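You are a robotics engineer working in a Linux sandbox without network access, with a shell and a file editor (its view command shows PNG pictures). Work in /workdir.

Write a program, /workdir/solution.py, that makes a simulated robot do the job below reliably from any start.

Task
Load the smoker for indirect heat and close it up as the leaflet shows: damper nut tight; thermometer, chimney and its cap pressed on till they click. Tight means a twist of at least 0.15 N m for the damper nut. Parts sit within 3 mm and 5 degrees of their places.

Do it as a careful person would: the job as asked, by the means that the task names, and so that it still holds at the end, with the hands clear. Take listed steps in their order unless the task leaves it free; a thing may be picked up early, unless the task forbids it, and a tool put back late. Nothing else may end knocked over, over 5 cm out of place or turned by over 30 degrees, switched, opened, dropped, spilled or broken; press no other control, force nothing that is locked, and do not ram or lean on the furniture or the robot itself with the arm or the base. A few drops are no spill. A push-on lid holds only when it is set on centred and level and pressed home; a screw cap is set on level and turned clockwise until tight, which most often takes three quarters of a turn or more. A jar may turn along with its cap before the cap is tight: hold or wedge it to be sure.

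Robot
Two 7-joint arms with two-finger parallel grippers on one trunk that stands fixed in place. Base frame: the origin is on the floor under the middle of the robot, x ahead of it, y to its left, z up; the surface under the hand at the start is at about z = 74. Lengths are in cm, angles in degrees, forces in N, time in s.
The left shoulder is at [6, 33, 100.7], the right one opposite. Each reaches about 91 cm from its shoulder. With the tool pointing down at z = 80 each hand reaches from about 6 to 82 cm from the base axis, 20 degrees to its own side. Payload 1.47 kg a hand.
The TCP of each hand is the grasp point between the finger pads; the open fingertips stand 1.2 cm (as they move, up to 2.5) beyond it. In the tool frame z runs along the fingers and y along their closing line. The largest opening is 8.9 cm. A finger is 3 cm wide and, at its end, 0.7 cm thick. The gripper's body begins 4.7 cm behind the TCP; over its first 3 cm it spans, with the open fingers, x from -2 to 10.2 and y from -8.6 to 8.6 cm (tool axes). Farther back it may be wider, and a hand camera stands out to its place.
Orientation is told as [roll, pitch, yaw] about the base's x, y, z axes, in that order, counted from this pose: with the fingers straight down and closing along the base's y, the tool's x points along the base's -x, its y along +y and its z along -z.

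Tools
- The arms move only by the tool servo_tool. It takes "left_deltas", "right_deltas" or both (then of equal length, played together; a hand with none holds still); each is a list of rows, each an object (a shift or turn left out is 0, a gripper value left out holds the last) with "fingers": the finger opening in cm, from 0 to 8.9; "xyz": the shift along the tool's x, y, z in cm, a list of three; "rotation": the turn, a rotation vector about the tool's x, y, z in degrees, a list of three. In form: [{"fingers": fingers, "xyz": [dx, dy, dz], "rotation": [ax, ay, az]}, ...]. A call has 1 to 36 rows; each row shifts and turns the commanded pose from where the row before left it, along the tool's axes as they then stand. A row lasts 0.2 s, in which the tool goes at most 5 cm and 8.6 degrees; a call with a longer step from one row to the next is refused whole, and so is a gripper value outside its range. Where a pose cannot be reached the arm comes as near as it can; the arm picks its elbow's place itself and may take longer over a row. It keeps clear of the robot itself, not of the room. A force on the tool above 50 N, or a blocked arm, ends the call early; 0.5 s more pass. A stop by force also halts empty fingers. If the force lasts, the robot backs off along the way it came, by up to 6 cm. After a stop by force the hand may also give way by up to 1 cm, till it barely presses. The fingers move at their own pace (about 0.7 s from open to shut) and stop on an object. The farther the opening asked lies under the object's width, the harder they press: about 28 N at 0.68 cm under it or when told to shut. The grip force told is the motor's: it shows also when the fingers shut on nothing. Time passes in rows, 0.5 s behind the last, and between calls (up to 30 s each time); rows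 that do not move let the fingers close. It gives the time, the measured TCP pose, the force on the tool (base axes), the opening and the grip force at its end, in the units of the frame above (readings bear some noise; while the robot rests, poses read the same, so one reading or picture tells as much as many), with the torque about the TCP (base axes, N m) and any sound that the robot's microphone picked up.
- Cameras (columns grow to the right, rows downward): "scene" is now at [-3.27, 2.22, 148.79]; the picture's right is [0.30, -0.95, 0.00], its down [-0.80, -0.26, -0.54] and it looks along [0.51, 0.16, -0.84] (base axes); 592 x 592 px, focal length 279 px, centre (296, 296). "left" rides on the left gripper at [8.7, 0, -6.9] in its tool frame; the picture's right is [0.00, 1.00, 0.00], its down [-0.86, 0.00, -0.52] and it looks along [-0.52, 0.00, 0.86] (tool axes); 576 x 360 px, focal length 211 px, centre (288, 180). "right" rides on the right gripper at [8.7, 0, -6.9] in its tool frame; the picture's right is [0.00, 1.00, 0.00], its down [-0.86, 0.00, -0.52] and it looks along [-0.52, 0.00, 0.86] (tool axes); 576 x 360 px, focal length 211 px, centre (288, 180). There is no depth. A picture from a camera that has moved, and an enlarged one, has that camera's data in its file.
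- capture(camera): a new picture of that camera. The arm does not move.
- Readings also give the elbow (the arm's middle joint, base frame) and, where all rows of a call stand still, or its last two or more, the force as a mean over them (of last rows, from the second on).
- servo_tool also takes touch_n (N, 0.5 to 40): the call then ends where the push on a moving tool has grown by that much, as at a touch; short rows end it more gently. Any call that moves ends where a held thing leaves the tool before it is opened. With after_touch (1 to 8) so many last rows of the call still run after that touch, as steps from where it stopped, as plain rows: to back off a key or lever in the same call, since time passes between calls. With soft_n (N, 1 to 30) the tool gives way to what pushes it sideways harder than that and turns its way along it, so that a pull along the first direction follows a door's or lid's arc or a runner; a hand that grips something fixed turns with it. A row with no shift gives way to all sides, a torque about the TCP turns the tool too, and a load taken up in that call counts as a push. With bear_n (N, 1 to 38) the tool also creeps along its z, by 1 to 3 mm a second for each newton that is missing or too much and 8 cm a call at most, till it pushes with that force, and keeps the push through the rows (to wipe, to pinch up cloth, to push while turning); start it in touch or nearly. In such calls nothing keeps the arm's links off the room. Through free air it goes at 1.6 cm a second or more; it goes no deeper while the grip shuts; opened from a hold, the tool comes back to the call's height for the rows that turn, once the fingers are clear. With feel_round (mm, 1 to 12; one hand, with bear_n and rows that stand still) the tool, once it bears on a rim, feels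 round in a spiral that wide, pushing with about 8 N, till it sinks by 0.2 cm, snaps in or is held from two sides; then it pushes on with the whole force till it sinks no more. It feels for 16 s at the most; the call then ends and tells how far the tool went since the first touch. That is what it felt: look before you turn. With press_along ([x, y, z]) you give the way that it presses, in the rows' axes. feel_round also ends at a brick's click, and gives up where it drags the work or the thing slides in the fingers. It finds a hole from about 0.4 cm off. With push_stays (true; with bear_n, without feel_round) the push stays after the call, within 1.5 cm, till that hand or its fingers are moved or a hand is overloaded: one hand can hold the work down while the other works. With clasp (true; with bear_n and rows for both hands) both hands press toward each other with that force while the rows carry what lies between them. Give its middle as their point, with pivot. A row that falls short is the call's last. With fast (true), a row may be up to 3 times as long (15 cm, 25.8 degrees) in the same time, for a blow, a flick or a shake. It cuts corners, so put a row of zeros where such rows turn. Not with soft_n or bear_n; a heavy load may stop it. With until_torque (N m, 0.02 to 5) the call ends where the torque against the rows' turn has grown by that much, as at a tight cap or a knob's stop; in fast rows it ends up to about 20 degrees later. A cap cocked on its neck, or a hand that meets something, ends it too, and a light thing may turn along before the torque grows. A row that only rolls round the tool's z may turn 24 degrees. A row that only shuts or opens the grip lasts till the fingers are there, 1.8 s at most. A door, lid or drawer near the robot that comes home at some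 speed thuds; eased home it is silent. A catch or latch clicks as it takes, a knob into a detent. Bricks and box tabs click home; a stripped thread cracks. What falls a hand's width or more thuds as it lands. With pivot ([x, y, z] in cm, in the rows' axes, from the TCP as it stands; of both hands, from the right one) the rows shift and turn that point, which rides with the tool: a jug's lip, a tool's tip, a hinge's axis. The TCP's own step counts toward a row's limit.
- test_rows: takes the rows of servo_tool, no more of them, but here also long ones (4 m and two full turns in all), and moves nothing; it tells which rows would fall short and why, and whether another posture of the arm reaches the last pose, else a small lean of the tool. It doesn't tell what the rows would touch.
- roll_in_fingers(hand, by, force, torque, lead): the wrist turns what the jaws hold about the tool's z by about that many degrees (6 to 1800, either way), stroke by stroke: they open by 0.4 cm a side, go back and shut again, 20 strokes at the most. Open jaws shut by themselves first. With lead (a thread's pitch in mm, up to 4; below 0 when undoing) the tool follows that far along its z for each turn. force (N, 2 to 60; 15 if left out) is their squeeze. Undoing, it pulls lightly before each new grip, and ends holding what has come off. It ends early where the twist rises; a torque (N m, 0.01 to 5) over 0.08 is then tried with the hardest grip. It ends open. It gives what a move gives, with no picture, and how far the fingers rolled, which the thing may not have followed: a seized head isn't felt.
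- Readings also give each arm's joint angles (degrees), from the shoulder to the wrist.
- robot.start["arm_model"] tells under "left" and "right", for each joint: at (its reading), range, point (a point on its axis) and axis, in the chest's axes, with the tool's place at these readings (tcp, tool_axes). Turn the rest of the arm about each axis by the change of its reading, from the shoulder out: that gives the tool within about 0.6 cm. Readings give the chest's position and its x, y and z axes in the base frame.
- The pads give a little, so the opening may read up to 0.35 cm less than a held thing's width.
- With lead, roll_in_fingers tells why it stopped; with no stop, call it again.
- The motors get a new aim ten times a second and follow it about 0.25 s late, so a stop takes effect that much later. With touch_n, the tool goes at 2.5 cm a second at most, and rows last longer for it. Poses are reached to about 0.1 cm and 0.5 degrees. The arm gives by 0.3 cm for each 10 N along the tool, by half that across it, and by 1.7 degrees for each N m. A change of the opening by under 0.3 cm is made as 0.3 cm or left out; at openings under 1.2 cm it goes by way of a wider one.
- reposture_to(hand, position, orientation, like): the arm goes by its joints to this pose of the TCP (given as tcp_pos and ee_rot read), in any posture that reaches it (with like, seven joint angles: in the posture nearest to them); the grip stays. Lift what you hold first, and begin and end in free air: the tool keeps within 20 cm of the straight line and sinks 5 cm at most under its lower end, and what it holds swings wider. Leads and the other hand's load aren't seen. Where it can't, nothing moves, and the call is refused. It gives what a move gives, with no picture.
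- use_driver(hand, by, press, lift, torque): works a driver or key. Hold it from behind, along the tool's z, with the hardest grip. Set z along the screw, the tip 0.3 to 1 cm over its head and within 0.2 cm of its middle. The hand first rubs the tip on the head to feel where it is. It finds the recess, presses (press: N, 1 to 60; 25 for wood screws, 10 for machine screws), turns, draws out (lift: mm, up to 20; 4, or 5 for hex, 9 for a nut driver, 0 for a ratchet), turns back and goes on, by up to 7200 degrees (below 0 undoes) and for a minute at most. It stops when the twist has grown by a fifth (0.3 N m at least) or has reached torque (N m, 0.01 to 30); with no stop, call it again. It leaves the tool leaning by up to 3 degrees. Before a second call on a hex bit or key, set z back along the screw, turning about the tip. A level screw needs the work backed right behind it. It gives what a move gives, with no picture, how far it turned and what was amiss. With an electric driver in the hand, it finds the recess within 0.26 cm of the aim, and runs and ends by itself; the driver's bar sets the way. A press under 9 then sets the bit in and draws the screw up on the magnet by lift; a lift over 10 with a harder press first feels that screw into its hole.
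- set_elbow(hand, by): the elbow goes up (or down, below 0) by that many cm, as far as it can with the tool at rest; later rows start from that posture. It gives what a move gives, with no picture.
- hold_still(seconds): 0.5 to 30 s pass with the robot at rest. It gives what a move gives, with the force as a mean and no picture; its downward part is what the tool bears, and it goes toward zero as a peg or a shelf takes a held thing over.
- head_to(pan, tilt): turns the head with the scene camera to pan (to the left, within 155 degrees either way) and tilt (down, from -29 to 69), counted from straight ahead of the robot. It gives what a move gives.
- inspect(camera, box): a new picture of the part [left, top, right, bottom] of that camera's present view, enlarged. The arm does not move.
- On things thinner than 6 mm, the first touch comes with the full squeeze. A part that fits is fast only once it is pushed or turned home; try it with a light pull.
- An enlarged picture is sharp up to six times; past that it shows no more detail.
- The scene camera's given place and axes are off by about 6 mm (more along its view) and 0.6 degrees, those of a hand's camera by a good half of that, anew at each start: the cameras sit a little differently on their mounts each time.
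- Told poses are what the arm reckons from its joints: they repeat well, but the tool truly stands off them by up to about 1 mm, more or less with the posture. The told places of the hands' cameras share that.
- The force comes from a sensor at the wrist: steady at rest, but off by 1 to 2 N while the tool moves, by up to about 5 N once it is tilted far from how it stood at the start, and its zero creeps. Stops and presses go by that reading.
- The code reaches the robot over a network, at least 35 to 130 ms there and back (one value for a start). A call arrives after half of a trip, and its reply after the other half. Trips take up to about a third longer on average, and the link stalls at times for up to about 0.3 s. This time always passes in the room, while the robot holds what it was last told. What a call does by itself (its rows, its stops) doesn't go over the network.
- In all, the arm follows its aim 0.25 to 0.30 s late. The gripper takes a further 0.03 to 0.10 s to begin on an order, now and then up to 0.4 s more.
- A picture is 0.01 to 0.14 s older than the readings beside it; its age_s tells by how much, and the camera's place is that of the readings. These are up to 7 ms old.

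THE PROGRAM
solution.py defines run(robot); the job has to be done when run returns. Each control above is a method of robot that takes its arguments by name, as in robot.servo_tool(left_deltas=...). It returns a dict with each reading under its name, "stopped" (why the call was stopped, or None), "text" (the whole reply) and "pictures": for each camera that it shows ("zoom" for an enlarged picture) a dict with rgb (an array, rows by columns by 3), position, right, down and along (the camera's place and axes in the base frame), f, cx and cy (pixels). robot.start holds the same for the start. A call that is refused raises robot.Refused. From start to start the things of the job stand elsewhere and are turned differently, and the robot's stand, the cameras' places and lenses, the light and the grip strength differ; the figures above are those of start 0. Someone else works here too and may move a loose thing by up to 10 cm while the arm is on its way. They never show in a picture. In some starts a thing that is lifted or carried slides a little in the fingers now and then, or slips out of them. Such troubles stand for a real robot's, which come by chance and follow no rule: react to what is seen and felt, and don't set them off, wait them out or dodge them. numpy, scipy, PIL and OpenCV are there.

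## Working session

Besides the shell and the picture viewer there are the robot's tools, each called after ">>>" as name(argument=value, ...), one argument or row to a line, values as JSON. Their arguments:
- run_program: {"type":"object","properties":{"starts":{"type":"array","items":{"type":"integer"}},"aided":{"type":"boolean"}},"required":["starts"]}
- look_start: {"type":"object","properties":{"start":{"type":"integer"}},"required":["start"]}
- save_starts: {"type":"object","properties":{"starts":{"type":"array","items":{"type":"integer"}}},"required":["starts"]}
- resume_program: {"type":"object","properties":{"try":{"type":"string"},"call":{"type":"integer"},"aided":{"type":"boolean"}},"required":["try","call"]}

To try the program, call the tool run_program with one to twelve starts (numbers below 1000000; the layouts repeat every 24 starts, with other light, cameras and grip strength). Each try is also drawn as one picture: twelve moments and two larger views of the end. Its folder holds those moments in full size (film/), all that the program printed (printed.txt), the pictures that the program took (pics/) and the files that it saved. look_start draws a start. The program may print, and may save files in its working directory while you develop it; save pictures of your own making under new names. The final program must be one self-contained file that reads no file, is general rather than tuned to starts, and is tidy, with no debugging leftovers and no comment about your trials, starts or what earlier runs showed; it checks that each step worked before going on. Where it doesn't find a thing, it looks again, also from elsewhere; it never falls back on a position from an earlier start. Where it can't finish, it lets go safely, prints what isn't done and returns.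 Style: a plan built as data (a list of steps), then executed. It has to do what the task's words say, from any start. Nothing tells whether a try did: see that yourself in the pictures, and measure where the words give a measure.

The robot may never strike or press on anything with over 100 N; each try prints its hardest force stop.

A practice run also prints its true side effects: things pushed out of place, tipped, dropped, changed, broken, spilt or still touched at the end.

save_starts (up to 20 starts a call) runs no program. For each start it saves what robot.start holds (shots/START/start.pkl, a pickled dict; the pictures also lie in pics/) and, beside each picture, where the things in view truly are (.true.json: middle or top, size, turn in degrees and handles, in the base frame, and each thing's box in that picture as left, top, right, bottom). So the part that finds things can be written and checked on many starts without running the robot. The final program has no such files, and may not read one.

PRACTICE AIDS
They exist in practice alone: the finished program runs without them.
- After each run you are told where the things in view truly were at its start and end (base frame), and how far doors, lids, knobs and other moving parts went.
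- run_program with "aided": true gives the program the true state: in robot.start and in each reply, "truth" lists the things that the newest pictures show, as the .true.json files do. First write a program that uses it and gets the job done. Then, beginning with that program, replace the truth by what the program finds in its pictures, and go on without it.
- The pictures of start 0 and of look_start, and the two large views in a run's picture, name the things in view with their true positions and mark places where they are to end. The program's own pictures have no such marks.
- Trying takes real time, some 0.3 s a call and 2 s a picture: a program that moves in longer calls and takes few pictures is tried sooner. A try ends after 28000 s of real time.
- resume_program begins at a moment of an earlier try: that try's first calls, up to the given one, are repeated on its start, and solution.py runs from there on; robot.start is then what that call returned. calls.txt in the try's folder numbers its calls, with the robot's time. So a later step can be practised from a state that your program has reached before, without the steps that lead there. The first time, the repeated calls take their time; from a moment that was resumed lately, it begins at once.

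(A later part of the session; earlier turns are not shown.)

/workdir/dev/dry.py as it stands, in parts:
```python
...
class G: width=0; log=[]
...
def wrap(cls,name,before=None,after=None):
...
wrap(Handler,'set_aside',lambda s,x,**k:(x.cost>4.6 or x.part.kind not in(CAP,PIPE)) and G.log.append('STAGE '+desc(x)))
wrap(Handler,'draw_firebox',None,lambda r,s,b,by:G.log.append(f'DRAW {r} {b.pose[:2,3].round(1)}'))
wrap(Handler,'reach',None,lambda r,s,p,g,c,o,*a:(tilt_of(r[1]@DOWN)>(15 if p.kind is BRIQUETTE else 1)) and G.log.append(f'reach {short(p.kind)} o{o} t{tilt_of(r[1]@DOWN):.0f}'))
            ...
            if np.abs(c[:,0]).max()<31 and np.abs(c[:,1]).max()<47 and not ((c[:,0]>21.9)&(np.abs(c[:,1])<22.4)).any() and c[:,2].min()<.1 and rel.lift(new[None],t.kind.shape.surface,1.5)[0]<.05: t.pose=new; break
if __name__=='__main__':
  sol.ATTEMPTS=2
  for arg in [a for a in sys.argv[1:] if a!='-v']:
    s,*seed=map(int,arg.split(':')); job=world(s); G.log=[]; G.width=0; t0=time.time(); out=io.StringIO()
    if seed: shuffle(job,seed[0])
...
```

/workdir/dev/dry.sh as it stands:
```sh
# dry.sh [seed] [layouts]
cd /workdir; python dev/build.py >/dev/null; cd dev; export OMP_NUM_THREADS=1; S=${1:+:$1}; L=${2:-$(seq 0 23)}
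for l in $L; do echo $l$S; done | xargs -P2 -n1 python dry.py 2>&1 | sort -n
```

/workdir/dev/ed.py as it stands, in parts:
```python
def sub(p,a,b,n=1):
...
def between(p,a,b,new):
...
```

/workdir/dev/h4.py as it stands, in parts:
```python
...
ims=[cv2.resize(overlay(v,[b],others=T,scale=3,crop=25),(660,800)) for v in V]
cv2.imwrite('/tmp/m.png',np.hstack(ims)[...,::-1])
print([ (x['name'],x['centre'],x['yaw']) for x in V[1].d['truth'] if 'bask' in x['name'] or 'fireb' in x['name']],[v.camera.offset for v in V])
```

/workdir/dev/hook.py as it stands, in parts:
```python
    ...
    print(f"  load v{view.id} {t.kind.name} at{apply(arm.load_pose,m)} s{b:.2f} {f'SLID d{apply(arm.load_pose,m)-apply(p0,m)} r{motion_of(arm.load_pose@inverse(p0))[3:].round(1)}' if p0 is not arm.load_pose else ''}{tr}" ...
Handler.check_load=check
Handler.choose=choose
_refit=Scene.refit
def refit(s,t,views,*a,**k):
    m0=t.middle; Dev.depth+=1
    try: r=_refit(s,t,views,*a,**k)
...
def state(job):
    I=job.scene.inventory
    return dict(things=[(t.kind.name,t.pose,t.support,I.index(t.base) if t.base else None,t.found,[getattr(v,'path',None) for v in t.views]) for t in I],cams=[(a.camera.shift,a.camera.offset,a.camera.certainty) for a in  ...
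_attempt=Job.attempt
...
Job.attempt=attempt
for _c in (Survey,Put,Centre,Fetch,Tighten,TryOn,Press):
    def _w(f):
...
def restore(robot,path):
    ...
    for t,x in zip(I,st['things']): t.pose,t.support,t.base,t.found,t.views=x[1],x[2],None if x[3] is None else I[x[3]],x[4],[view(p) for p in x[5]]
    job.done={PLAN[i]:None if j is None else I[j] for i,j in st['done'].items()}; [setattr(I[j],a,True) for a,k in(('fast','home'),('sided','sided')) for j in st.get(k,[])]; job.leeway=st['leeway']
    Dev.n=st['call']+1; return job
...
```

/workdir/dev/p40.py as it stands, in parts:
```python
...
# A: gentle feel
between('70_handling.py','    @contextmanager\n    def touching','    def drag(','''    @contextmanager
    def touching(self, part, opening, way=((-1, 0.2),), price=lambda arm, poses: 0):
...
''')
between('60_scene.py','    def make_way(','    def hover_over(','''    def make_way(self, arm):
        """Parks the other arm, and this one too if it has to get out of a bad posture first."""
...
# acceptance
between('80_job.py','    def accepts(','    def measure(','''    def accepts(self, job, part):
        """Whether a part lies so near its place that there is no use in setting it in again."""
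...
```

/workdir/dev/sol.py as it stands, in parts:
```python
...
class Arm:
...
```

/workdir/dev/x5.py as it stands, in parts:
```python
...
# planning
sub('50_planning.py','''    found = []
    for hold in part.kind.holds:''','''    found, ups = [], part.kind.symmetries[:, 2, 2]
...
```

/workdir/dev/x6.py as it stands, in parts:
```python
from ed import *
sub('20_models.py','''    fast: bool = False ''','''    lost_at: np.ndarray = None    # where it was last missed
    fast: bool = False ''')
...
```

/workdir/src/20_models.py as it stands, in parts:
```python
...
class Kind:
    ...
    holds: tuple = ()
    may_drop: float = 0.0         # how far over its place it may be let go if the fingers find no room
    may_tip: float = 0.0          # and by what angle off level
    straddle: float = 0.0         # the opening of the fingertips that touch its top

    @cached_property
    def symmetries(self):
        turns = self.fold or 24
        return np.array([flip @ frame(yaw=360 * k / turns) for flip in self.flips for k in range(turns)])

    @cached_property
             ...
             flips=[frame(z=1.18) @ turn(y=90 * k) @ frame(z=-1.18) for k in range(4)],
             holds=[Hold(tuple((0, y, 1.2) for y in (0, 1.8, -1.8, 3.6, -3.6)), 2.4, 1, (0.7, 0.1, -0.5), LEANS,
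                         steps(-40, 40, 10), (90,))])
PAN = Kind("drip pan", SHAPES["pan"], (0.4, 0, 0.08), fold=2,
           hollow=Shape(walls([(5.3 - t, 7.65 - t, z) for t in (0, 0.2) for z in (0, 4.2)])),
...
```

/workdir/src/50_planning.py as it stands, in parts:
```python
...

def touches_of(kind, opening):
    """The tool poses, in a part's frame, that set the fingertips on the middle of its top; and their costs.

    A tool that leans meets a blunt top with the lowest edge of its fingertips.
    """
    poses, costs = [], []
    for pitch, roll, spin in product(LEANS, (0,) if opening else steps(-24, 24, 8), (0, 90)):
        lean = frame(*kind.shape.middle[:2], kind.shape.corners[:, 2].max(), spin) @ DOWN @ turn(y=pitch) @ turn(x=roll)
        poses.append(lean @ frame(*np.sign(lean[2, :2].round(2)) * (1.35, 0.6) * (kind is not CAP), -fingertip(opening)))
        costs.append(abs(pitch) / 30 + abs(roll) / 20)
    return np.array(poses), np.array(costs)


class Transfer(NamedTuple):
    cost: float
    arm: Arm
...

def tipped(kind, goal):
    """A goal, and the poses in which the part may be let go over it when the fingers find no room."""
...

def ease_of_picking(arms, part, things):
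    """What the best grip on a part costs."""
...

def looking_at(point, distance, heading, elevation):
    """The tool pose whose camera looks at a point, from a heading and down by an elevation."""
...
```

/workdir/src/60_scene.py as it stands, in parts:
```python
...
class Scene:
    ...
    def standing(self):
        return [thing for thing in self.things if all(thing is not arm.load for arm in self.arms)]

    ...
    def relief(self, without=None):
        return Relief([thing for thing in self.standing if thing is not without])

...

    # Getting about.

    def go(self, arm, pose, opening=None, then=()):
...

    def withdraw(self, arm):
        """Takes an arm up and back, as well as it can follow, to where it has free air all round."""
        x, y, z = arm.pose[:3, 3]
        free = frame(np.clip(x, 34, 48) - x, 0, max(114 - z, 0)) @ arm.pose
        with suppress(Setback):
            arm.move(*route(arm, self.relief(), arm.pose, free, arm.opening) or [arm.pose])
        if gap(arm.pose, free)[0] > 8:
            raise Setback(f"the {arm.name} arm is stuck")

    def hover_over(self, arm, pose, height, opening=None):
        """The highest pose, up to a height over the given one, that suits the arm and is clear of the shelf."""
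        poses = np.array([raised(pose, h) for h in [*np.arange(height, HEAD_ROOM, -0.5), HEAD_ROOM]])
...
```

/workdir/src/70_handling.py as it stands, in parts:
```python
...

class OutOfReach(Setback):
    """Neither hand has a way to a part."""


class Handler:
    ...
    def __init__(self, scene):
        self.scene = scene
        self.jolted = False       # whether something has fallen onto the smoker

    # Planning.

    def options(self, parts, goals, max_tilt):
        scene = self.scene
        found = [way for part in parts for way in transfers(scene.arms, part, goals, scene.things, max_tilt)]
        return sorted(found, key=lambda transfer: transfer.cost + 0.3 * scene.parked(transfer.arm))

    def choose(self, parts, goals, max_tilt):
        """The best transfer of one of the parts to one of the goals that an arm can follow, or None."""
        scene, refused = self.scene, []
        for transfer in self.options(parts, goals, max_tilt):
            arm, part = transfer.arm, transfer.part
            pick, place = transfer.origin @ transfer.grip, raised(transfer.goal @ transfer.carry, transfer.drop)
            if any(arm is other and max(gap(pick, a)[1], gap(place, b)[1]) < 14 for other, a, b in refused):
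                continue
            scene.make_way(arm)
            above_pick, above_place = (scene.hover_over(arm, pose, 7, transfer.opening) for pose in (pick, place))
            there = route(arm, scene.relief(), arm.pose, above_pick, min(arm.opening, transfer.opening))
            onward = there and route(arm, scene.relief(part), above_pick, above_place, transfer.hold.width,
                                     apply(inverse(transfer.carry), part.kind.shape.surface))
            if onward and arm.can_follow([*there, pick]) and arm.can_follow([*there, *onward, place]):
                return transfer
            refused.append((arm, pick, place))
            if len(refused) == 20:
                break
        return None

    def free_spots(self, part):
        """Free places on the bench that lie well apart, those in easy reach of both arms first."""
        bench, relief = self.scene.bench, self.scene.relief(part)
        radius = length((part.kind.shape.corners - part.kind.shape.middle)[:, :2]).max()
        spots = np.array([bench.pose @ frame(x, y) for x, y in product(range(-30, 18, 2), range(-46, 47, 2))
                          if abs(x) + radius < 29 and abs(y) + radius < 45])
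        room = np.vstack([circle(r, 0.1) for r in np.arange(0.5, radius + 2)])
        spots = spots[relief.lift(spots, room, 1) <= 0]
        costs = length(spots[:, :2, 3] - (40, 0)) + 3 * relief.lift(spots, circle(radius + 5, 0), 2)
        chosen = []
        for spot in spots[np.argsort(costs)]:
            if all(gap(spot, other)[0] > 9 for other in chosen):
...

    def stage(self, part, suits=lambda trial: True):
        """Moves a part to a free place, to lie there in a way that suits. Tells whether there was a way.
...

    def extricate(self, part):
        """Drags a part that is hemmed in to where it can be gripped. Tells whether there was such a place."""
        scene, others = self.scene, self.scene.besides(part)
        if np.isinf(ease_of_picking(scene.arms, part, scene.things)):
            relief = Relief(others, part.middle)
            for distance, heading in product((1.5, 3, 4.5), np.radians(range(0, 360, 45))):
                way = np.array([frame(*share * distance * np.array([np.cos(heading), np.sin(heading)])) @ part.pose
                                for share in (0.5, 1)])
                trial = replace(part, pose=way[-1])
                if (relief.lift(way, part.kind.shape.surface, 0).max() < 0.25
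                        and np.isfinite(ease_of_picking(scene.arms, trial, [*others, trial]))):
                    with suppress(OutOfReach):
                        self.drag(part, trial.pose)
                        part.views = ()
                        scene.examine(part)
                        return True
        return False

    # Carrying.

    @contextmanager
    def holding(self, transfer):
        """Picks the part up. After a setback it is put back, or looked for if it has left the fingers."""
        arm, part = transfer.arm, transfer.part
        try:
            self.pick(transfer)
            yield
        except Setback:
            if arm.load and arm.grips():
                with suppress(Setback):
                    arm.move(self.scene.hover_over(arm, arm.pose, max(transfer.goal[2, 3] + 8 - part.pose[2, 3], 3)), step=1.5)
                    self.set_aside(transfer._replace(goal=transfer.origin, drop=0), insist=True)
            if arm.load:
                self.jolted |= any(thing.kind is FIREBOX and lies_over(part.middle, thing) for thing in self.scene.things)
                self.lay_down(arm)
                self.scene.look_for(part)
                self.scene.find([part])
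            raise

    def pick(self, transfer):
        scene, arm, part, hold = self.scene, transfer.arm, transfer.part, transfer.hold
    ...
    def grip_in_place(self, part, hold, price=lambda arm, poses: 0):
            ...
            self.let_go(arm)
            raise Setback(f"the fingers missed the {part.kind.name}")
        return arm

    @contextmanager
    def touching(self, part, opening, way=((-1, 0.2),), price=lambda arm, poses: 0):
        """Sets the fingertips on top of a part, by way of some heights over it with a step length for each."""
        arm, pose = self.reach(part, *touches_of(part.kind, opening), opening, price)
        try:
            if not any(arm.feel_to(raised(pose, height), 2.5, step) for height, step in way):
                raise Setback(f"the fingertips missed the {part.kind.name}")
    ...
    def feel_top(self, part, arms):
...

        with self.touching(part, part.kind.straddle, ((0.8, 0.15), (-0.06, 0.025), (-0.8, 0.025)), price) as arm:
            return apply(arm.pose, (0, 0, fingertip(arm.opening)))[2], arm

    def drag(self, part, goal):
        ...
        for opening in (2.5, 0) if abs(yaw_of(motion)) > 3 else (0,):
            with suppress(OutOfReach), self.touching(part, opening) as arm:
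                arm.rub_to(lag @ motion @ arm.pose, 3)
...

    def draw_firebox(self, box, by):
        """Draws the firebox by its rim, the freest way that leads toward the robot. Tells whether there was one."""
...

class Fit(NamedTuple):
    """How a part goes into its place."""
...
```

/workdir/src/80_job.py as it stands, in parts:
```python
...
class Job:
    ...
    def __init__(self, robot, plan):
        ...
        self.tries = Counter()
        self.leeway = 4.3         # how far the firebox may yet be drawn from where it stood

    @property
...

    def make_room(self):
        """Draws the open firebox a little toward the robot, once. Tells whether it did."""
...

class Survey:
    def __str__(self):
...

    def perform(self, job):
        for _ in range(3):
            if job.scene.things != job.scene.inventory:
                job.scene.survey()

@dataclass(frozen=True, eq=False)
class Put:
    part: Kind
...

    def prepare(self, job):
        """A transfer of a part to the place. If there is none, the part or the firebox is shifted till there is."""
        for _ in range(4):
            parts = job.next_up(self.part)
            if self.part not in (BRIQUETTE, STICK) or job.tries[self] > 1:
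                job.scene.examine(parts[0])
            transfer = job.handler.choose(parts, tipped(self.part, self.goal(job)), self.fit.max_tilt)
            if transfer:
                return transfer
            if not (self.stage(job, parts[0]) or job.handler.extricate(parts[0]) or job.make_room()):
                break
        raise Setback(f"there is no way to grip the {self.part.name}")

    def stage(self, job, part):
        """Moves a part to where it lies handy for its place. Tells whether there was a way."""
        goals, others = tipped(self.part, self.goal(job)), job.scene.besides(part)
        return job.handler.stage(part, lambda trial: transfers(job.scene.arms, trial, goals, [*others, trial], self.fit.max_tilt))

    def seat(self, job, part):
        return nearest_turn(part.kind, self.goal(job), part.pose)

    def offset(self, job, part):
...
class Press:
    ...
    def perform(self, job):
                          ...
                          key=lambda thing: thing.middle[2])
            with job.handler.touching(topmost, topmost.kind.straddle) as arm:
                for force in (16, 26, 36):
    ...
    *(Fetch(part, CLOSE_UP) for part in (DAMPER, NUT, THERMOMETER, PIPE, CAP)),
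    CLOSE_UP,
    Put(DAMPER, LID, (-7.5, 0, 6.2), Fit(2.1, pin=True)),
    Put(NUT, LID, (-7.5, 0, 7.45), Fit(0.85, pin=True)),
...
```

```bash
cd /workdir/dev; cat > plan_view.py <<'EOF'
"""plan_view.py layouts -> /tmp/m.png top view"""
from fake import *
def draw(things,extra=(),label=''):
    S=5; img=np.full((420,640,3),255,np.uint8); B=things[0].pose
    px=lambda p:np.c_[320-(p[:,1]-B[1,3])*S,210-(p[:,0]-B[0,3])*S].round().astype(np.int32)
    cv2.polylines(img,[cv2.convexHull(px(apply(B,BENCH.shape.solids[0])))],True,(0,0,0))
    cv2.fillConvexPoly(img,cv2.convexHull(px(apply(B,OVERHANG[0]))),(225,235,245))
    for t in things[1:]:
        for s in t.kind.shape.solids: cv2.polylines(img,[cv2.convexHull(px(apply(t.pose,s)))],True,(90,90,90))
        cv2.putText(img,t.kind.name.split()[-1][:4],tuple(px(t.middle[None])[0].tolist()),0,.4,(0,0,200))
    for p in extra:
        for q in px(p): cv2.circle(img,tuple(q.tolist()),0,(200,0,0))
    cv2.putText(img,label,(5,15),0,.5,(0,0,0)); return img
if __name__=='__main__':
    I=[draw(world(int(s)).scene.things,label=s) for s in sys.argv[1:]]
    if len(I)%2: I.append(I[0]*0)
    cv2.imwrite('/tmp/m.png',np.vstack([np.hstack(I[i:i+2]) for i in range(0,len(I),2)]))
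EOF
python plan_view.py 14 16 19 20
```

```text
(no output)
```

View /tmp/m.png

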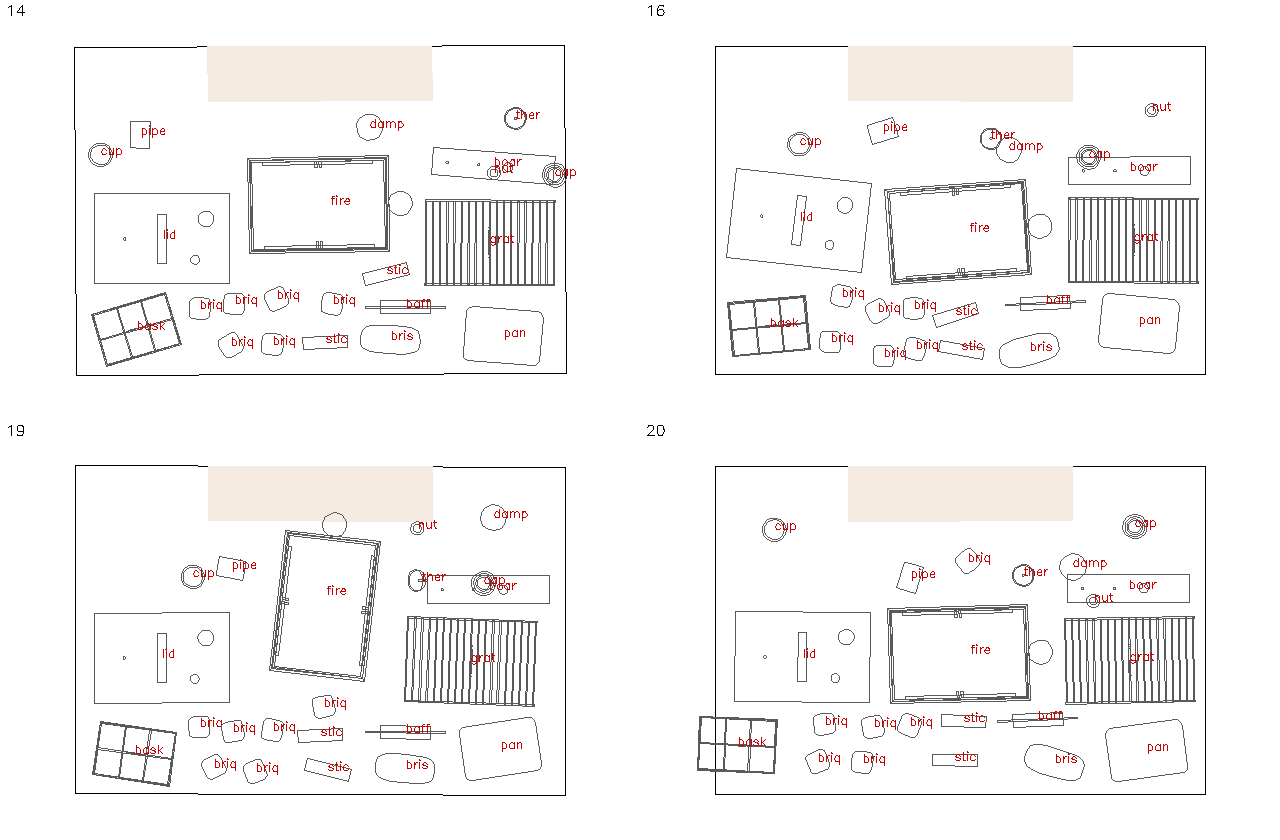

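```bash
cd /workdir; for f in runs/02[4-8]*/log.txt; do awk -v f=$f '/put the lid in/{on=1} on&&/refit.*firebox/{print f, substr($0,1,170)}' $f; done | head -12; grep -l "make_room\|DRAW" runs/*/log.txt | head; grep -h "w0\.[6-9][0-9]* g2" runs/02[0-8]*/log.txt | awk '$4>10' | cut -c1-190 | head; sed -n 1,61p src/10_geometry.py
```

```text
runs/025_start35/log.txt   refit v143,142,144,145 firebox s0.72 n6 at[50.49  0.76 81.44] yaw -89.9 tilt 0.0 d[0.   0.01 0.  ] | truth d[-0.01  0.16  0.09] yaw -90.0 tilt 0
runs/025_start35/log.txt   refit v159,158,152,153 firebox s0.64 n6 at[50.5   0.74 81.44] yaw -89.9 tilt 0.0 d[ 0. -0.  0.] | truth d[0.   0.14 0.09] yaw -90.0 tilt 0
runs/027_start24/log.txt   refit v264,266,265 firebox s0.80 n6 at[50.5  10.65 81.44] yaw -89.9 tilt 0.0 d[ 0. -0.  0.] | truth d[-0.    0.05  0.09] yaw -90.0 tilt 0
runs/027_start24/log.txt   refit v274,268,273,267 firebox s0.78 n6 at[50.5  10.62 81.44] yaw -90.0 tilt 0.0 d[-0.   -0.02  0.  ] | truth d[-0.    0.02  0.09] yaw -90.0 tilt 0
runs/028_start16/log.txt   refit v196,188,194,187 firebox s0.70 n6 at[52.62 15.22 81.44] yaw -86.0 tilt 0.0 d[-0.    0.01  0.  ] | truth d[0.02 0.02 0.09] yaw -86.0 tilt 0
   c41 82s l 12  p[44.47,17.3,87.32] r[1.6,-0.2,-91.1] F[20.9,0.7,-0.1] T[0.03,-0.46,0.04] w0.8 g27.5 J[76,-6,-54,138,-8,44,117] e130  
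   c424 607s r 16  p[44.99,7.29,87.54] r[2.1,0.1,-76.4] F[26.5,3.7,-6.4] T[0.1,-0.62,-0.19] w0.81 g27.8 J[-82,-38,118,103,37,60,-82] e122  
# ---------------------------------------------------------------------------------------- geometry

def frame(x=0.0, y=0.0, z=0.0, yaw=0.0):
    c, s = np.cos(np.radians(yaw)), np.sin(np.radians(yaw))
    return np.array([[c, -s, 0, x], [s, c, 0, y], [0, 0, 1, z], [0, 0, 0, 1.0]])


def turn(x=0.0, y=0.0, z=0.0):
    """The pose turned by a rotation vector."""
    pose = np.eye(4)
    pose[:3, :3] = cv2.Rodrigues(np.radians([x, y, z]))[0]
    return pose


def twist(motion):
    """The pose of a shift and a rotation vector; the inverse of motion_of."""
    return frame(*motion[:3]) @ turn(*motion[3:])


def motion_of(pose):
    return np.r_[pose[:3, 3], Rotation.from_matrix(pose[:3, :3]).as_rotvec(degrees=True)]


def inverse(pose):
    return np.linalg.inv(pose)


def apply(pose, points):
    return np.asarray(points) @ pose[:3, :3].T + pose[:3, 3]


def raised(pose, by):
    return frame(z=by) @ pose


def length(vectors):
    return np.linalg.norm(vectors, axis=-1)


def unit(vectors):
    return vectors / (length(vectors)[..., None] + 1e-12)


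def angle_between(a, b):
    return np.degrees(np.arccos(np.clip(np.sum(unit(a) * unit(b), axis=-1), -1, 1)))


def yaw_of(pose):
    return np.degrees(np.arctan2(pose[..., 1, 0] - pose[..., 0, 1], pose[..., 0, 0] + pose[..., 1, 1]))


def tilt_of(pose):
    return np.degrees(np.arccos(np.clip(pose[..., 2, 2], -1, 1)))


def gap(a, b):
    """The distance and the angle between two poses."""
    motion = motion_of(inverse(a) @ b)
    return length(motion[:3]), length(motion[3:])
```

```bash
cd /workdir; cat > dev/p41.py <<'EOF'
from ed import *
# sticks: a rolled grip has to reach past the upper edge
between('20_models.py','             holds=[Hold(tuple((0, y, 1.2) for y in (0, 1.8','PAN = Kind(','''             holds=[Hold(tuple((0, y, 1.2) for y in (0, 1.8, -1.8, 3.6, -3.6)), 2.4, 1, depths, LEANS, rolls, (90,))
                    for depths, rolls in (((0.7, 0.1, -0.5), (0, 10, -10)), ((0.7, 0.15), (20, -20, 30, -30)))])
''')
between('50_planning.py','def ease_of_picking(','def looking_at(','')
sub('50_planning.py','''    drop: float


''','''    drop: float

    @property
    def ends(self):
        """The tool's poses as it grips and as it lets go."""
        return self.origin @ self.grip, raised(self.goal @ self.carry, self.drop)


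''')
sub('60_scene.py','''    # Getting about.
''','''    @contextmanager
    def supposing(self, thing, pose):
        """Has a thing at another pose in the model, for the time being."""
        real = thing.pose
        self.relocate(thing, pose)
        yield
        self.relocate(thing, real)

    # Getting about.
''')
between('60_scene.py','    def withdraw(','    def hover_over(','''    def withdraw(self, arm):
        """Takes an arm up to where it has free air all round. The tool leans outward, which spares the wrist."""
        out, relief = unit((arm.pose[:3, 3] - arm.shoulder) * (1, 1, 0)), self.relief()
        lean = turn(*35 * np.cross(out, (0, 0, 1))) @ frame(yaw=arm.heading(arm.pose)[0])
        free = frame(*arm.shoulder + 45 * out + (0, 0, 12)) @ lean @ DOWN
        with suppress(Setback):
            arm.move(*route(arm, relief, arm.pose, free, arm.opening) or [arm.pose])
        if arm.pose[2, 3] < max(relief.top(arm.pose[:3, 3], 15) + 8, TABLE + 22):
            raise Setback(f"the {arm.name} arm is stuck")

''')
between('70_handling.py','        self.jolted = False','    def stage(','''        self.jolted = False       # whether something has fallen onto the smoker
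        self.failed = []          # the tool's poses in the grips that have come to nothing
        self.lane = []            # the firebox at the places from which it has been drawn, to be kept clear

    # Planning.

    def mishaps(self, transfer):
        """How often a grip like the transfer's has come to nothing."""
        pick = transfer.ends[0]
        return sum(length((pick - pose)[:3, 3]) < 0.7 and np.abs(np.sum(pick * pose, axis=0)[:3]).min() > 0.975
                   for pose in self.failed)

    def options(self, parts, goals, max_tilt):
        scene = self.scene
        found = [way for part in parts for way in transfers(scene.arms, part, goals, scene.things, max_tilt)]
        return sorted(found, key=lambda way: way.cost + 0.3 * scene.parked(way.arm) + 4 * self.mishaps(way))

    def choose(self, parts, goals, max_tilt):
        """The best transfer of one of the parts to one of the goals that an arm can follow, or None."""
        scene, refused = self.scene, []
        for transfer in self.options(parts, goals, max_tilt):
            arm, part, (pick, place) = transfer.arm, transfer.part, transfer.ends
            if any(arm is other and max(gap(pick, a) + gap(place, b)) < 14 for other, a, b in refused):
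                continue
            scene.make_way(arm)
            above_pick, above_place = (scene.hover_over(arm, pose, 7, transfer.opening) for pose in (pick, place))
            there = route(arm, scene.relief(), arm.pose, above_pick, min(arm.opening, transfer.opening))
            onward = there and route(arm, scene.relief(part), above_pick, above_place, transfer.hold.width,
                                     apply(inverse(transfer.carry), part.kind.shape.surface))
            if onward and arm.can_follow([*there, pick]) and arm.can_follow([*there, *onward, place]):
                return transfer
            refused.append((arm, pick, place))
            if len(refused) == 20:
                break
        return None

    def access(self, part, goal=None, max_tilt=MAX_TILT):
        """What the easiest grip costs that an arm has a way to: on a part where it lies, or else at a goal."""
        scene, pose, grips, refused = self.scene, part.pose if goal is None else goal, [], []
        site = Site(scene.arms, scene.things, part, apply(pose, part.kind.shape.middle))
        for hold in part.kind.holds:
            tools = (pose @ part.kind.symmetries[None] @ grips_of(hold)[0][:, None]).reshape(-1, 4, 4)
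            costs, _ = site.pick_costs(tools, hold.width) if goal is None else site.place_costs(tools, hold.width, max_tilt)
            grips += [(costs[a, i], scene.arms[a], tools[i], hold.width + 1.2) for a, i in np.argwhere(costs < NO_ACCESS)]
        for cost, arm, tool, opening in sorted(grips, key=lambda grip: grip[0])[:150]:
            if len(refused) < 8 and not any(arm is other and gap(tool, tried)[1] < 14 for other, tried in refused):
                if route(arm, site.coarse, PARKED[arm.name], scene.hover_over(arm, tool, 7, opening), opening):
                    return cost
                refused.append((arm, tool))
        return NO_ACCESS

    def free_spots(self, part):
        """Free places on the bench that lie well apart, those in easy reach of both arms first."""
        bench, relief = self.scene.bench, Relief(self.scene.besides(part) + self.lane)
        radius = length((part.kind.shape.corners - part.kind.shape.middle)[:, :2]).max()
        spots = np.array([bench.pose @ frame(x, y) for x, y in product(range(-30, 18, 2), range(-46, 47, 2))
                          if abs(x) + min(radius, 11) < 29 and abs(y) + min(radius, 11) < 45])
        room = np.vstack([circle(r, 0.1) for r in np.arange(0.5, radius + 2)])
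        spots = spots[relief.lift(spots, room, 1) <= 0]
        costs = length(spots[:, :2, 3] - (40, 0)) + 3 * relief.lift(spots, circle(radius + 5, 0), 2)
        chosen = []
        for spot in spots[np.argsort(costs)]:
            if all(gap(spot, other)[0] > 9 for other in chosen):
                chosen.append(spot)
        return chosen

''')
sub('70_handling.py','''

class OutOfReach(''','''NO_ACCESS = 20                    # the cost of getting at a part where there is no way to
TIGHT = 7                         # the cost from which a way is worth easing
LEEWAY = 4                        # how far the firebox may be left from where it stood


class OutOfReach(''')
between('70_handling.py','    def extricate(','    def pick(','''    def extricate(self, part):
        """Drags a part that is hemmed in to where it can be gripped. Tells whether there was such a place."""
        scene = self.scene
        if self.access(part) == NO_ACCESS:
            relief = Relief(scene.besides(part), part.middle)
            for way in (way for distance in (1.5, 3, 4.5) for way in ways_from(part.pose, distance, range(0, 360, 45))):
                with scene.supposing(part, way[-1]):
                    helps = relief.lift(way, part.kind.shape.surface, 0).max() < 0.25 and self.access(part) < NO_ACCESS
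                with suppress(OutOfReach):
                    if helps:
                        self.drag(part, way[-1])
                        part.views = ()
                        scene.examine(part)
                        return True
        return False

    def make_room(self, box, cost):
        """Draws the firebox toward the robot if that makes some cost clearly less. Tells whether it did."""
        scene, best, least = self.scene, None, cost() - 1.5
        relief = Relief([thing for thing in scene.things if box not in thing.stack])
        footprint = box.kind.shape.surface * (1, 1, 0) + (0, 0, 0.1)
        for distance in LEEWAY * np.arange(1, 5):
            free = [way[-1] for way in ways_from(box.pose, distance, (180, 160, 200, 140, 220))
                    if relief.lift(way, footprint, 0.5).max() <= 0
                    and apply(inverse(scene.bench.pose) @ way[-1], footprint)[:, 0].min() > -30]
            if free and distance / 4 < least:
                with scene.supposing(box, free[0]):
                    total = cost() + distance / 4
                best, least = (free[0], total) if total < least else (best, least)
        if best is not None:
            self.lane.append(Thing(FIREBOX, box.pose))
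            self.slide_firebox(box, best)
        return best is not None

    def berth(self, box):
        """The nearest pose in which the firebox may be left."""
        away = (box.pose - (self.lane or [box])[0].pose)[:2, 3]
        return frame(*unit(away) * min(LEEWAY - length(away), 0)) @ box.pose

    # Carrying.

    @contextmanager
    def holding(self, transfer):
        """Picks the part up. After a setback it is put back, or looked for if it has left the fingers."""
        arm, part = transfer.arm, transfer.part
        riders = {thing: inverse(part.pose) @ thing.pose for thing in self.scene.things if part in thing.stack[:-1]}
        try:
            self.pick(transfer)
            yield
        except Setback as setback:
            if not isinstance(setback, Lost):
                self.failed.append(transfer.ends[0])
            if arm.load and arm.grips():
                with suppress(Setback):
                    arm.move(self.scene.hover_over(arm, arm.pose, max(transfer.goal[2, 3] + 8 - part.pose[2, 3], 3)), step=1.5)
                    self.set_aside(transfer._replace(goal=transfer.origin, drop=0), insist=True)
            if arm.load:
                self.jolted |= any(thing.kind is FIREBOX and lies_over(part.middle, thing) for thing in self.scene.things)
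                self.lay_down(arm)
                self.scene.look_for(part)
                self.scene.find([part])
            raise
        finally:
            for rider, seat in riders.items():
                rider.pose, rider.views = part.pose @ seat, ()

''')
between('70_handling.py','    def draw_firebox(','class Fit(','''    def slide_firebox(self, box, goal):
        """Slides the open firebox by the side of its rim that is nearest the robot."""
        rims = [Hold(((*point, 12.28),), 0.85, 1, (1.5,), spins=(spin, spin + 180))
                for point, spin in (((13.62, 0), 90), ((-13.62, 0), 90), ((0, 9.12), 0), ((0, -9.12), 0))]
        self.shove(box, min(rims, key=lambda rim: apply(box.pose, rim.points[0])[0]), goal @ inverse(box.pose))


''')
sub('50_planning.py','def looking_at(','''def ways_from(pose, distance, headings):
    """For each heading, some poses along a level way that ends at a distance from a pose."""
    return [np.array([frame(*share * distance * np.array([np.cos(heading), np.sin(heading)])) @ pose
                      for share in (0.25, 0.5, 0.75, 1)]) for heading in np.radians(headings)]


def looking_at(''')
sub('60_scene.py','''if all(thing is not arm.load for arm in self.arms)]''','''if all(arm.load not in thing.stack for arm in self.arms)]''')
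sub('60_scene.py','''        return Relief([thing for thing in self.standing if thing is not without])''','''        return Relief([thing for thing in self.standing if without not in thing.stack])''')
# job
sub('80_job.py','''        self.leeway = 4.3         # how far the firebox may yet be drawn from where it stood
''','')
between('80_job.py','    def make_room(','class Survey','''    def make_room(self, cost):
        """Draws the firebox, if it is open, to where a cost is clearly less. Tells whether it did."""
        return not self.the(LID).base and self.handler.make_room(self.the(FIREBOX), cost)

    def reopen(self):
        """Takes the lid off again, so that what has got behind the smoker can be fetched."""
        if self.the(LID).base and self.handler.stage(self.the(LID)):
            self.done = {step: part for step, part in self.done.items() if not isinstance(step, (Fetch, PushBack))}


''')
between('80_job.py','    def prepare(','    def stage(','''    def prepare(self, job):
        """A transfer of a part to the place. If there is no good one, the firebox or the part is shifted first."""
        handler = job.handler
        for _ in range(5):
            parts = job.next_up(self.part)
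            if self.part not in (BRIQUETTE, STICK) or job.tries[self] > 1:
                job.scene.examine(parts[0])
            transfer = handler.choose(parts, tipped(self.part, self.goal(job)), self.fit.max_tilt)
            part = transfer.part if transfer else parts[0]
            if not transfer or transfer.cost > TIGHT:
                if job.make_room(lambda: handler.access(part) + handler.access(part, self.goal(job), self.fit.max_tilt)):
                    continue
            if transfer and not handler.mishaps(transfer) or not (self.stage(job, part) or handler.extricate(part)):
                if transfer:
                    return transfer
                break
        if job.tries[self] > 1 and handler.access(part) > TIGHT:
            job.reopen()
        raise Setback(f"there is no way to grip the {self.part.name}")

''')
between('80_job.py','''    def perform(self, job):
        scene, part = job.scene, job.the(self.part)
        closed''','@dataclass(frozen=True, eq=False)\nclass Tighten','''    def barred(self, job, part):
        scene, box = job.scene, job.the(FIREBOX)
        with scene.supposing(box, job.handler.berth(box)), scene.supposing(job.the(LID), self.lid.goal(job)):
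            return not part.base and job.handler.access(part) > TIGHT

    def perform(self, job):
        part = job.the(self.part)
        if self.barred(job, part):
            job.scene.examine(part)
            job.make_room(lambda: job.handler.access(part))
        if self.barred(job, part) and not job.handler.stage(part) and job.handler.extricate(part):
            job.handler.stage(part)


class PushBack:
    """Slides the firebox back toward where it stood, if it has been drawn far from there."""

    def __str__(self):
        return "push the firebox back"

    def perform(self, job):
        box = job.the(FIREBOX)
        for _ in range(3):
            if gap(box.pose, job.handler.berth(box))[0] < 0.5:
                return None
            job.handler.slide_firebox(box, job.handler.berth(box))
        raise Setback("it does not slide")


''')
sub('80_job.py','''    CLOSE_UP,
    Put(DAMPER''','''    PushBack(),
    CLOSE_UP,
    Put(DAMPER''')
EOF
cd dev && python p41.py && python - <<'EOF'
s=open('dry.py').read()
s=s.replace("wrap(Handler,'draw_firebox',None,lambda r,s,b,by:G.log.append(f'DRAW {r} {b.pose[:2,3].round(1)}'))","wrap(Handler,'slide_firebox',lambda s,b,g:G.log.append(f'SLIDE {(g-b.pose)[:2,3].round(1)} at {len(G.job.done)}'))")
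s=s.replace("job=world(s); G.log=[]","job=G.job=world(s); G.log=[]")
open('dry.py','w').write(s)
s=open('hook.py').read()
s=s.replace("leeway=job.leeway,","lane=[t.pose for t in job.handler.lane],").replace("job.leeway=st['leeway']","job.handler.lane=[Thing(FIREBOX,p) for p in st.get('lane',[])]").replace("(Survey,Put,Centre,Fetch,","(Survey,Put,Centre,Fetch,PushBack,")
s=s.replace("Handler.check_load=check\n","""Handler.check_load=check
_slide=Handler.slide_firebox
def slide_firebox(s,b,g): print('SLIDE firebox',(g-b.pose)[:2,3]); return _slide(s,b,g)
Handler.slide_firebox=slide_firebox
""")
open('hook.py','w').write(s)
EOF
time sh dry.sh | cut -c1-500
```

```text
0 31s rows 5199 reach stick o0 t20; STAGE nut l c4.8 t30/30; dampe r c10.7 t30/30 
1 28s rows 4560 SLIDE [-4.  0.] at 19 
2 32s rows 4826 reach stick o0 t20; dampe r c8.6 t40/40; STAGE dampe r c8.6 t40/40 
3 35s rows 5103 STAGE therm r c4.9 t22/45; STAGE pipe l c5.4 t21/21 tip90 
4 31s rows 5211 SLIDE [-8.  0.] at 15; SLIDE [4. 0.] at 23; STAGE pipe l c4.9 t23/67 tip180 
5 31s rows 4932  
6 33s rows 5203 reach stick o0 t20; stick r c7.9 t20/0 
7 32s rows 5800 SLIDE [-8.  0.] at 15; SLIDE [ 4. -0.] at 23; STAGE nut r c5.1 t5/45; reach therm o0.0 t10; pipe l c9.0 t27/67 tip180; STAGE pipe l c9.0 t27/67 tip180; reach cap o0.0 t10 
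8 29s rows 5113 STAGE dampe l c5.4 t30/30; nut r c7.3 t30/30 
9 31s rows 5214 reach stick o0 t13; cup l c8.6 t23/23; dampe r c8.4 t30/30; STAGE therm r c3.2 t12/45; reach cap o0.0 t10 
10 38s rows 5038 pipe l c9.4 t33/30 tip90; STAGE pipe l c9.4 t33/30 tip90 
11 43s rows 5345 cup l c8.1 t15/15; nut r c10.1 t60/60; STAGE nut r c10.1 t60/60 
12 33s rows 4749 reach pipe o2.5 t10; reach cap o0.0 t10 
13 34s rows 4892  
14 7s rows 294 Trying to put the briquette in its place: there is no way to grip the briquette.; Trying to put the briquette in its place: there is no way to grip the briquette. LEFT 32 [array([47., 36., 75.])]
15 37s rows 4745 STAGE dampe l c3.8 t20/20 
16 33s rows 4840 SLIDE [-4.  0.] at 18 
17 38s rows 4740 reach stick o0 t20; stick l c8.2 t20/0; pipe l c10.4 t27/67; STAGE pipe l c10.4 t27/67 
18 35s rows 4898 pipe l c7.6 t40/52 tip180; STAGE pipe l c7.6 t40/52 tip180; reach pipe o2.5 t10; reach cap o0.0 t10 
19 35s rows 5309 SLIDE [-12.   0.] at 15; SLIDE [8. 0.] at 23; STAGE therm r c2.9 t4/45; reach therm o0.0 t10; reach cap o0.0 t8; reach pipe o2.5 t10; reach cap o0.0 t8; reach pipe o2.5 t10; reach pipe o2.5 t20; reach cap o0.0 t20 
20 38s rows 5203 reach stick o0 t20; stick l c7.8 t20/0; SLIDE [-4.  0.] at 21 
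21 35s rows 4922 SLIDE [-4.  0.] at 21; dampe r c7.6 t20/20 
22 38s rows 4919 stick l c8.3 d0.6 t20/20 
23 36s rows 5362 dampe r c9.5 t30/30; STAGE pipe l c5.1 t22/68 tip180 
real	6m57.107s
user	12m33.028s
sys	0m27.865s
```

```bash
cd /workdir; cat > dev/p42.py <<'EOF'
from ed import *
sub('20_models.py','((0.7, 0.15), (20, -20, 30, -30)))])','''((0.7, 0.15, -0.2), (20, -20)),
                                          ((-0.05,), (25, -25)))])''')
sub('80_job.py','''            transfer = handler.choose(parts, tipped(self.part, self.goal(job)), self.fit.max_tilt)
            part = transfer.part if transfer else parts[0]
            if not transfer or transfer.cost > TIGHT:
                if job.make_room(lambda: handler.access(part) + handler.access(part, self.goal(job), self.fit.max_tilt)):
                    continue
            if transfer and not handler.mishaps(transfer) or not (self.stage(job, part) or handler.extricate(part)):
                if transfer:
                    return transfer
                break
''','''            transfer = handler.choose(parts, self.goals(job), self.fit.max_tilt)
            part = transfer.part if transfer else parts[0]
            tight = not transfer or transfer.cost > TIGHT and self.part is not BRIQUETTE
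            if tight and job.make_room(lambda: self.access(job, part)):
                continue
            if (not transfer or handler.mishaps(transfer)) and (self.stage(job, part) or handler.extricate(part)):
                continue
            if transfer:
                return transfer
            break
''')
sub('80_job.py','''    def stage(self, job, part):''','''    def access(self, job, part):
        """What it costs to get at a part and at its place."""
        return job.handler.access(part) + min(job.handler.access(part, goal, self.fit.max_tilt) for goal in self.goals(job))

    def stage(self, job, part):''')
sub('80_job.py','goals, others = tipped(self.part, self.goal(job)), job.scene.besides(part)','goals, others = self.goals(job), job.scene.besides(part)')
sub('80_job.py','''    def perform(self, job):
        scene, base = job.scene, job.the(self.onto)''','''    def goals(self, job):
        """The goal, and the poses in which the part may be let go over it when the fingers find no room."""
        goal, pivot, angle = self.goal(job), frame(*self.part.shape.middle), self.part.may_tip
        leans = [turn(**{axis: sign * angle}) for axis, sign in product("xy", BOTH) if angle]
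        return [goal] + [goal @ pivot @ lean @ inverse(pivot) for lean in leans]

    def perform(self, job):
        scene, base = job.scene, job.the(self.onto)''')
between('50_planning.py','def tipped(','def ways_from(','')
between('70_handling.py','    def extricate(','    def make_room(','''    def extricate(self, part):
        """Drags a part that is hemmed in to where it can be gripped. Tells whether there was such a place."""
        scene, relief, best, least = self.scene, Relief(self.scene.besides(part), part.middle), None, NO_ACCESS
        for distance in (1.5, 3, 4.5, 6) if self.access(part) == NO_ACCESS else ():
            for way in ways_from(part.pose, distance, range(0, 360, 45)):
                if distance / 2 < least and relief.lift(way, part.kind.shape.surface, 0).max() < 0.25:
                    with scene.supposing(part, way[-1]):
                        total = self.access(part) + distance / 2
                    best, least = (way[-1], total) if total < least else (best, least)
        if best is not None:
            self.drag(part, best)
            part.views = ()
            scene.examine(part)
        return best is not None

''')
# the height of a top as felt with a leaning hand
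between('50_planning.py','def touches_of(','class Transfer(','''def touches_of(kind, opening):
    """The tool poses, in a part's frame, that set the fingertips on the middle of its top; and their costs.

    A tool that leans meets a blunt top with the lowest edge of its fingertips, and a pointed one with their face.
    """
    poses, costs = [], []
    for pitch, roll, spin in product(LEANS, (0,) if opening else steps(-24, 24, 8), (0, 90)):
        lean = frame(*kind.shape.middle[:2], kind.shape.corners[:, 2].max(), spin) @ DOWN @ turn(y=pitch) @ turn(x=roll)
        contact = (0, 0, -0.48 * length(lean[2, :2])) if kind is CAP else np.sign(lean[2, :3].round(2)) * (1.35, 0.6, 0)
        poses.append(lean @ frame(*contact) @ frame(z=-fingertip(opening)))
        costs.append(abs(pitch) / 30 + abs(roll) / 20)
    return np.array(poses), np.array(costs)


''')
sub('70_handling.py','''        """Sets the fingertips on top of a part, by way of some heights over it with a step length for each."""''','''        """Sets the fingertips on top of a part, by way of some heights over it with a step length for each.

        Gives the arm, and how much higher than expected it met the part.
        """''')
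sub('70_handling.py','''missed the {part.kind.name}")
            yield arm
''','''missed the {part.kind.name}")
            yield arm, arm.pose[2, 3] - pose[2, 3]
''')
sub('70_handling.py','''price) as arm:
            return apply(arm.pose, (0, 0, fingertip(arm.opening)))[2], arm''','''price) as (arm, excess):
            return apply(part.pose, part.kind.shape.corners)[:, 2].max() + excess, arm''')
sub('70_handling.py','self.touching(part, opening) as arm:','self.touching(part, opening) as (arm, _):')
sub('80_job.py','topmost.kind.straddle) as arm:','topmost.kind.straddle) as (arm, _):')
EOF
cd dev && python p42.py && time sh dry.sh "" "0 2 6 9 14 17 20 22" | cut -c1-500; awk '/== step 30/,/== step 31/' ../runs/028_start15/log.txt | tail -12 | cut -c1-200
```

```text
0 31s rows 5143 stick l c7.2 t25/0; STAGE nut l c4.8 t30/30; dampe r c10.7 t30/30 
2 29s rows 4735 stick l c8.6 t25/0; dampe r c8.6 t40/40; STAGE dampe r c8.6 t40/40 
6 38s rows 5204 reach stick o0 t20; stick r c7.1 t25/0 
9 30s rows 5127 stick l c7.2 t25/0; cup l c8.6 t23/23; dampe r c8.4 t30/30; STAGE therm r c3.2 t12/45; reach cap o0.0 t8 
14 8s rows 294 Trying to put the briquette in its place: there is no way to grip the briquette.; Trying to put the briquette in its place: there is no way to grip the briquette. LEFT 32 [array([47., 36., 75.])]
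17 33s rows 4669 stick l c9.0 t25/0; pipe l c10.4 t27/67; STAGE pipe l c10.4 t27/67 
20 35s rows 5128 stick l c8.6 t25/0; SLIDE [-4.  0.] at 21 
22 35s rows 4919 stick l c8.3 d0.6 t20/20 
   c1048 1633s r 4  p[49.5,-0.79,101.92] r[-0.1,-0.1,-75.0] F[0.5,-0.4,0.4] T[0.09,0.11,-0.02] w5.32 g0.0 J[5,15,37,92,-9,76,-62] e128  
   c1049 1634s r 4  p[49.49,-0.79,107.87] r[-0.2,-0.1,-75.0] F[0.5,-0.6,0.7] T[0.1,0.1,-0.03] w5.32 g0.1 J[6,16,37,82,-10,86,-62] e128  
  refit v290 chimney cap s0.88 n1 at[49.52 -0.86 97.84] yaw -89.9 tilt 0.0 d[-0.  -0.1  0. ]
The chimney cap is 0.10 cm and 0.0 degrees off its place.
   c1052 1637s r 7  p[49.53,-0.87,108.11] r[-0.1,-0.1,-75.1] F[0.5,-1.0,0.8] T[0.16,0.12,-0.03] w0.0 g22.2 J[6,16,37,82,-10,86,-62] e128  
   c1053 1638s r 4  p[49.57,-0.85,103.92] r[0.2,0.2,-74.6] F[0.5,-0.6,0.8] T[0.1,0.11,-0.03] w0.0 g22.8 J[5,15,37,90,-9,78,-63] e128  
   c1054 1640s r 7 {'touch_n': 2.5} p[49.48,-0.82,102.92] r[0.2,-0.2,-75.0] F[-0.2,-0.5,0.5] T[0.08,0.01,-0.01] w0.0 g22.1 J[5,15,37,91,-9,77,-62] e128  
   c1055 1648s r 35 {'touch_n': 2.5} p[49.48,-0.84,102.26] r[-0.2,0.3,-75.0] F[0.2,-0.5,2.1] T[0.09,0.07,-0.02] w0.0 g22.3 J[5,15,37,92,-9,76,-62] e128  
   c1056 1650s r 36 {'touch_n': 2.5} p[49.48,-0.84,102.26] r[-0.2,0.3,-75.0] F[0.3,-0.6,1.8] T[0.11,0.09,-0.02] w0.0 g22.7 J[5,15,37,92,-9,76,-62] e128 row 9 (right hand): TOUCH 
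   c1057 1651s r 3  p[49.5,-0.88,103.46] r[-0.2,0.3,-75.0] F[0.2,-0.8,0.3] T[0.14,0.07,-0.03] w0.0 g22.2 J[5,15,37,90,-9,78,-63] e128  ['heard: snap']
   c1058 1653s r 4  p[49.48,-0.85,108.46] r[-0.2,0.3,-75.0] F[0.1,-0.5,0.7] T[0.08,0.05,-0.03] w0.0 g22.3 J[6,16,37,81,-9,86,-62] e128  
== step 31 press the chimney pipe home call 1058 t 1652.8 real 2336
real	2m18.241s
user	3m51.527s
sys	0m8.665s
```

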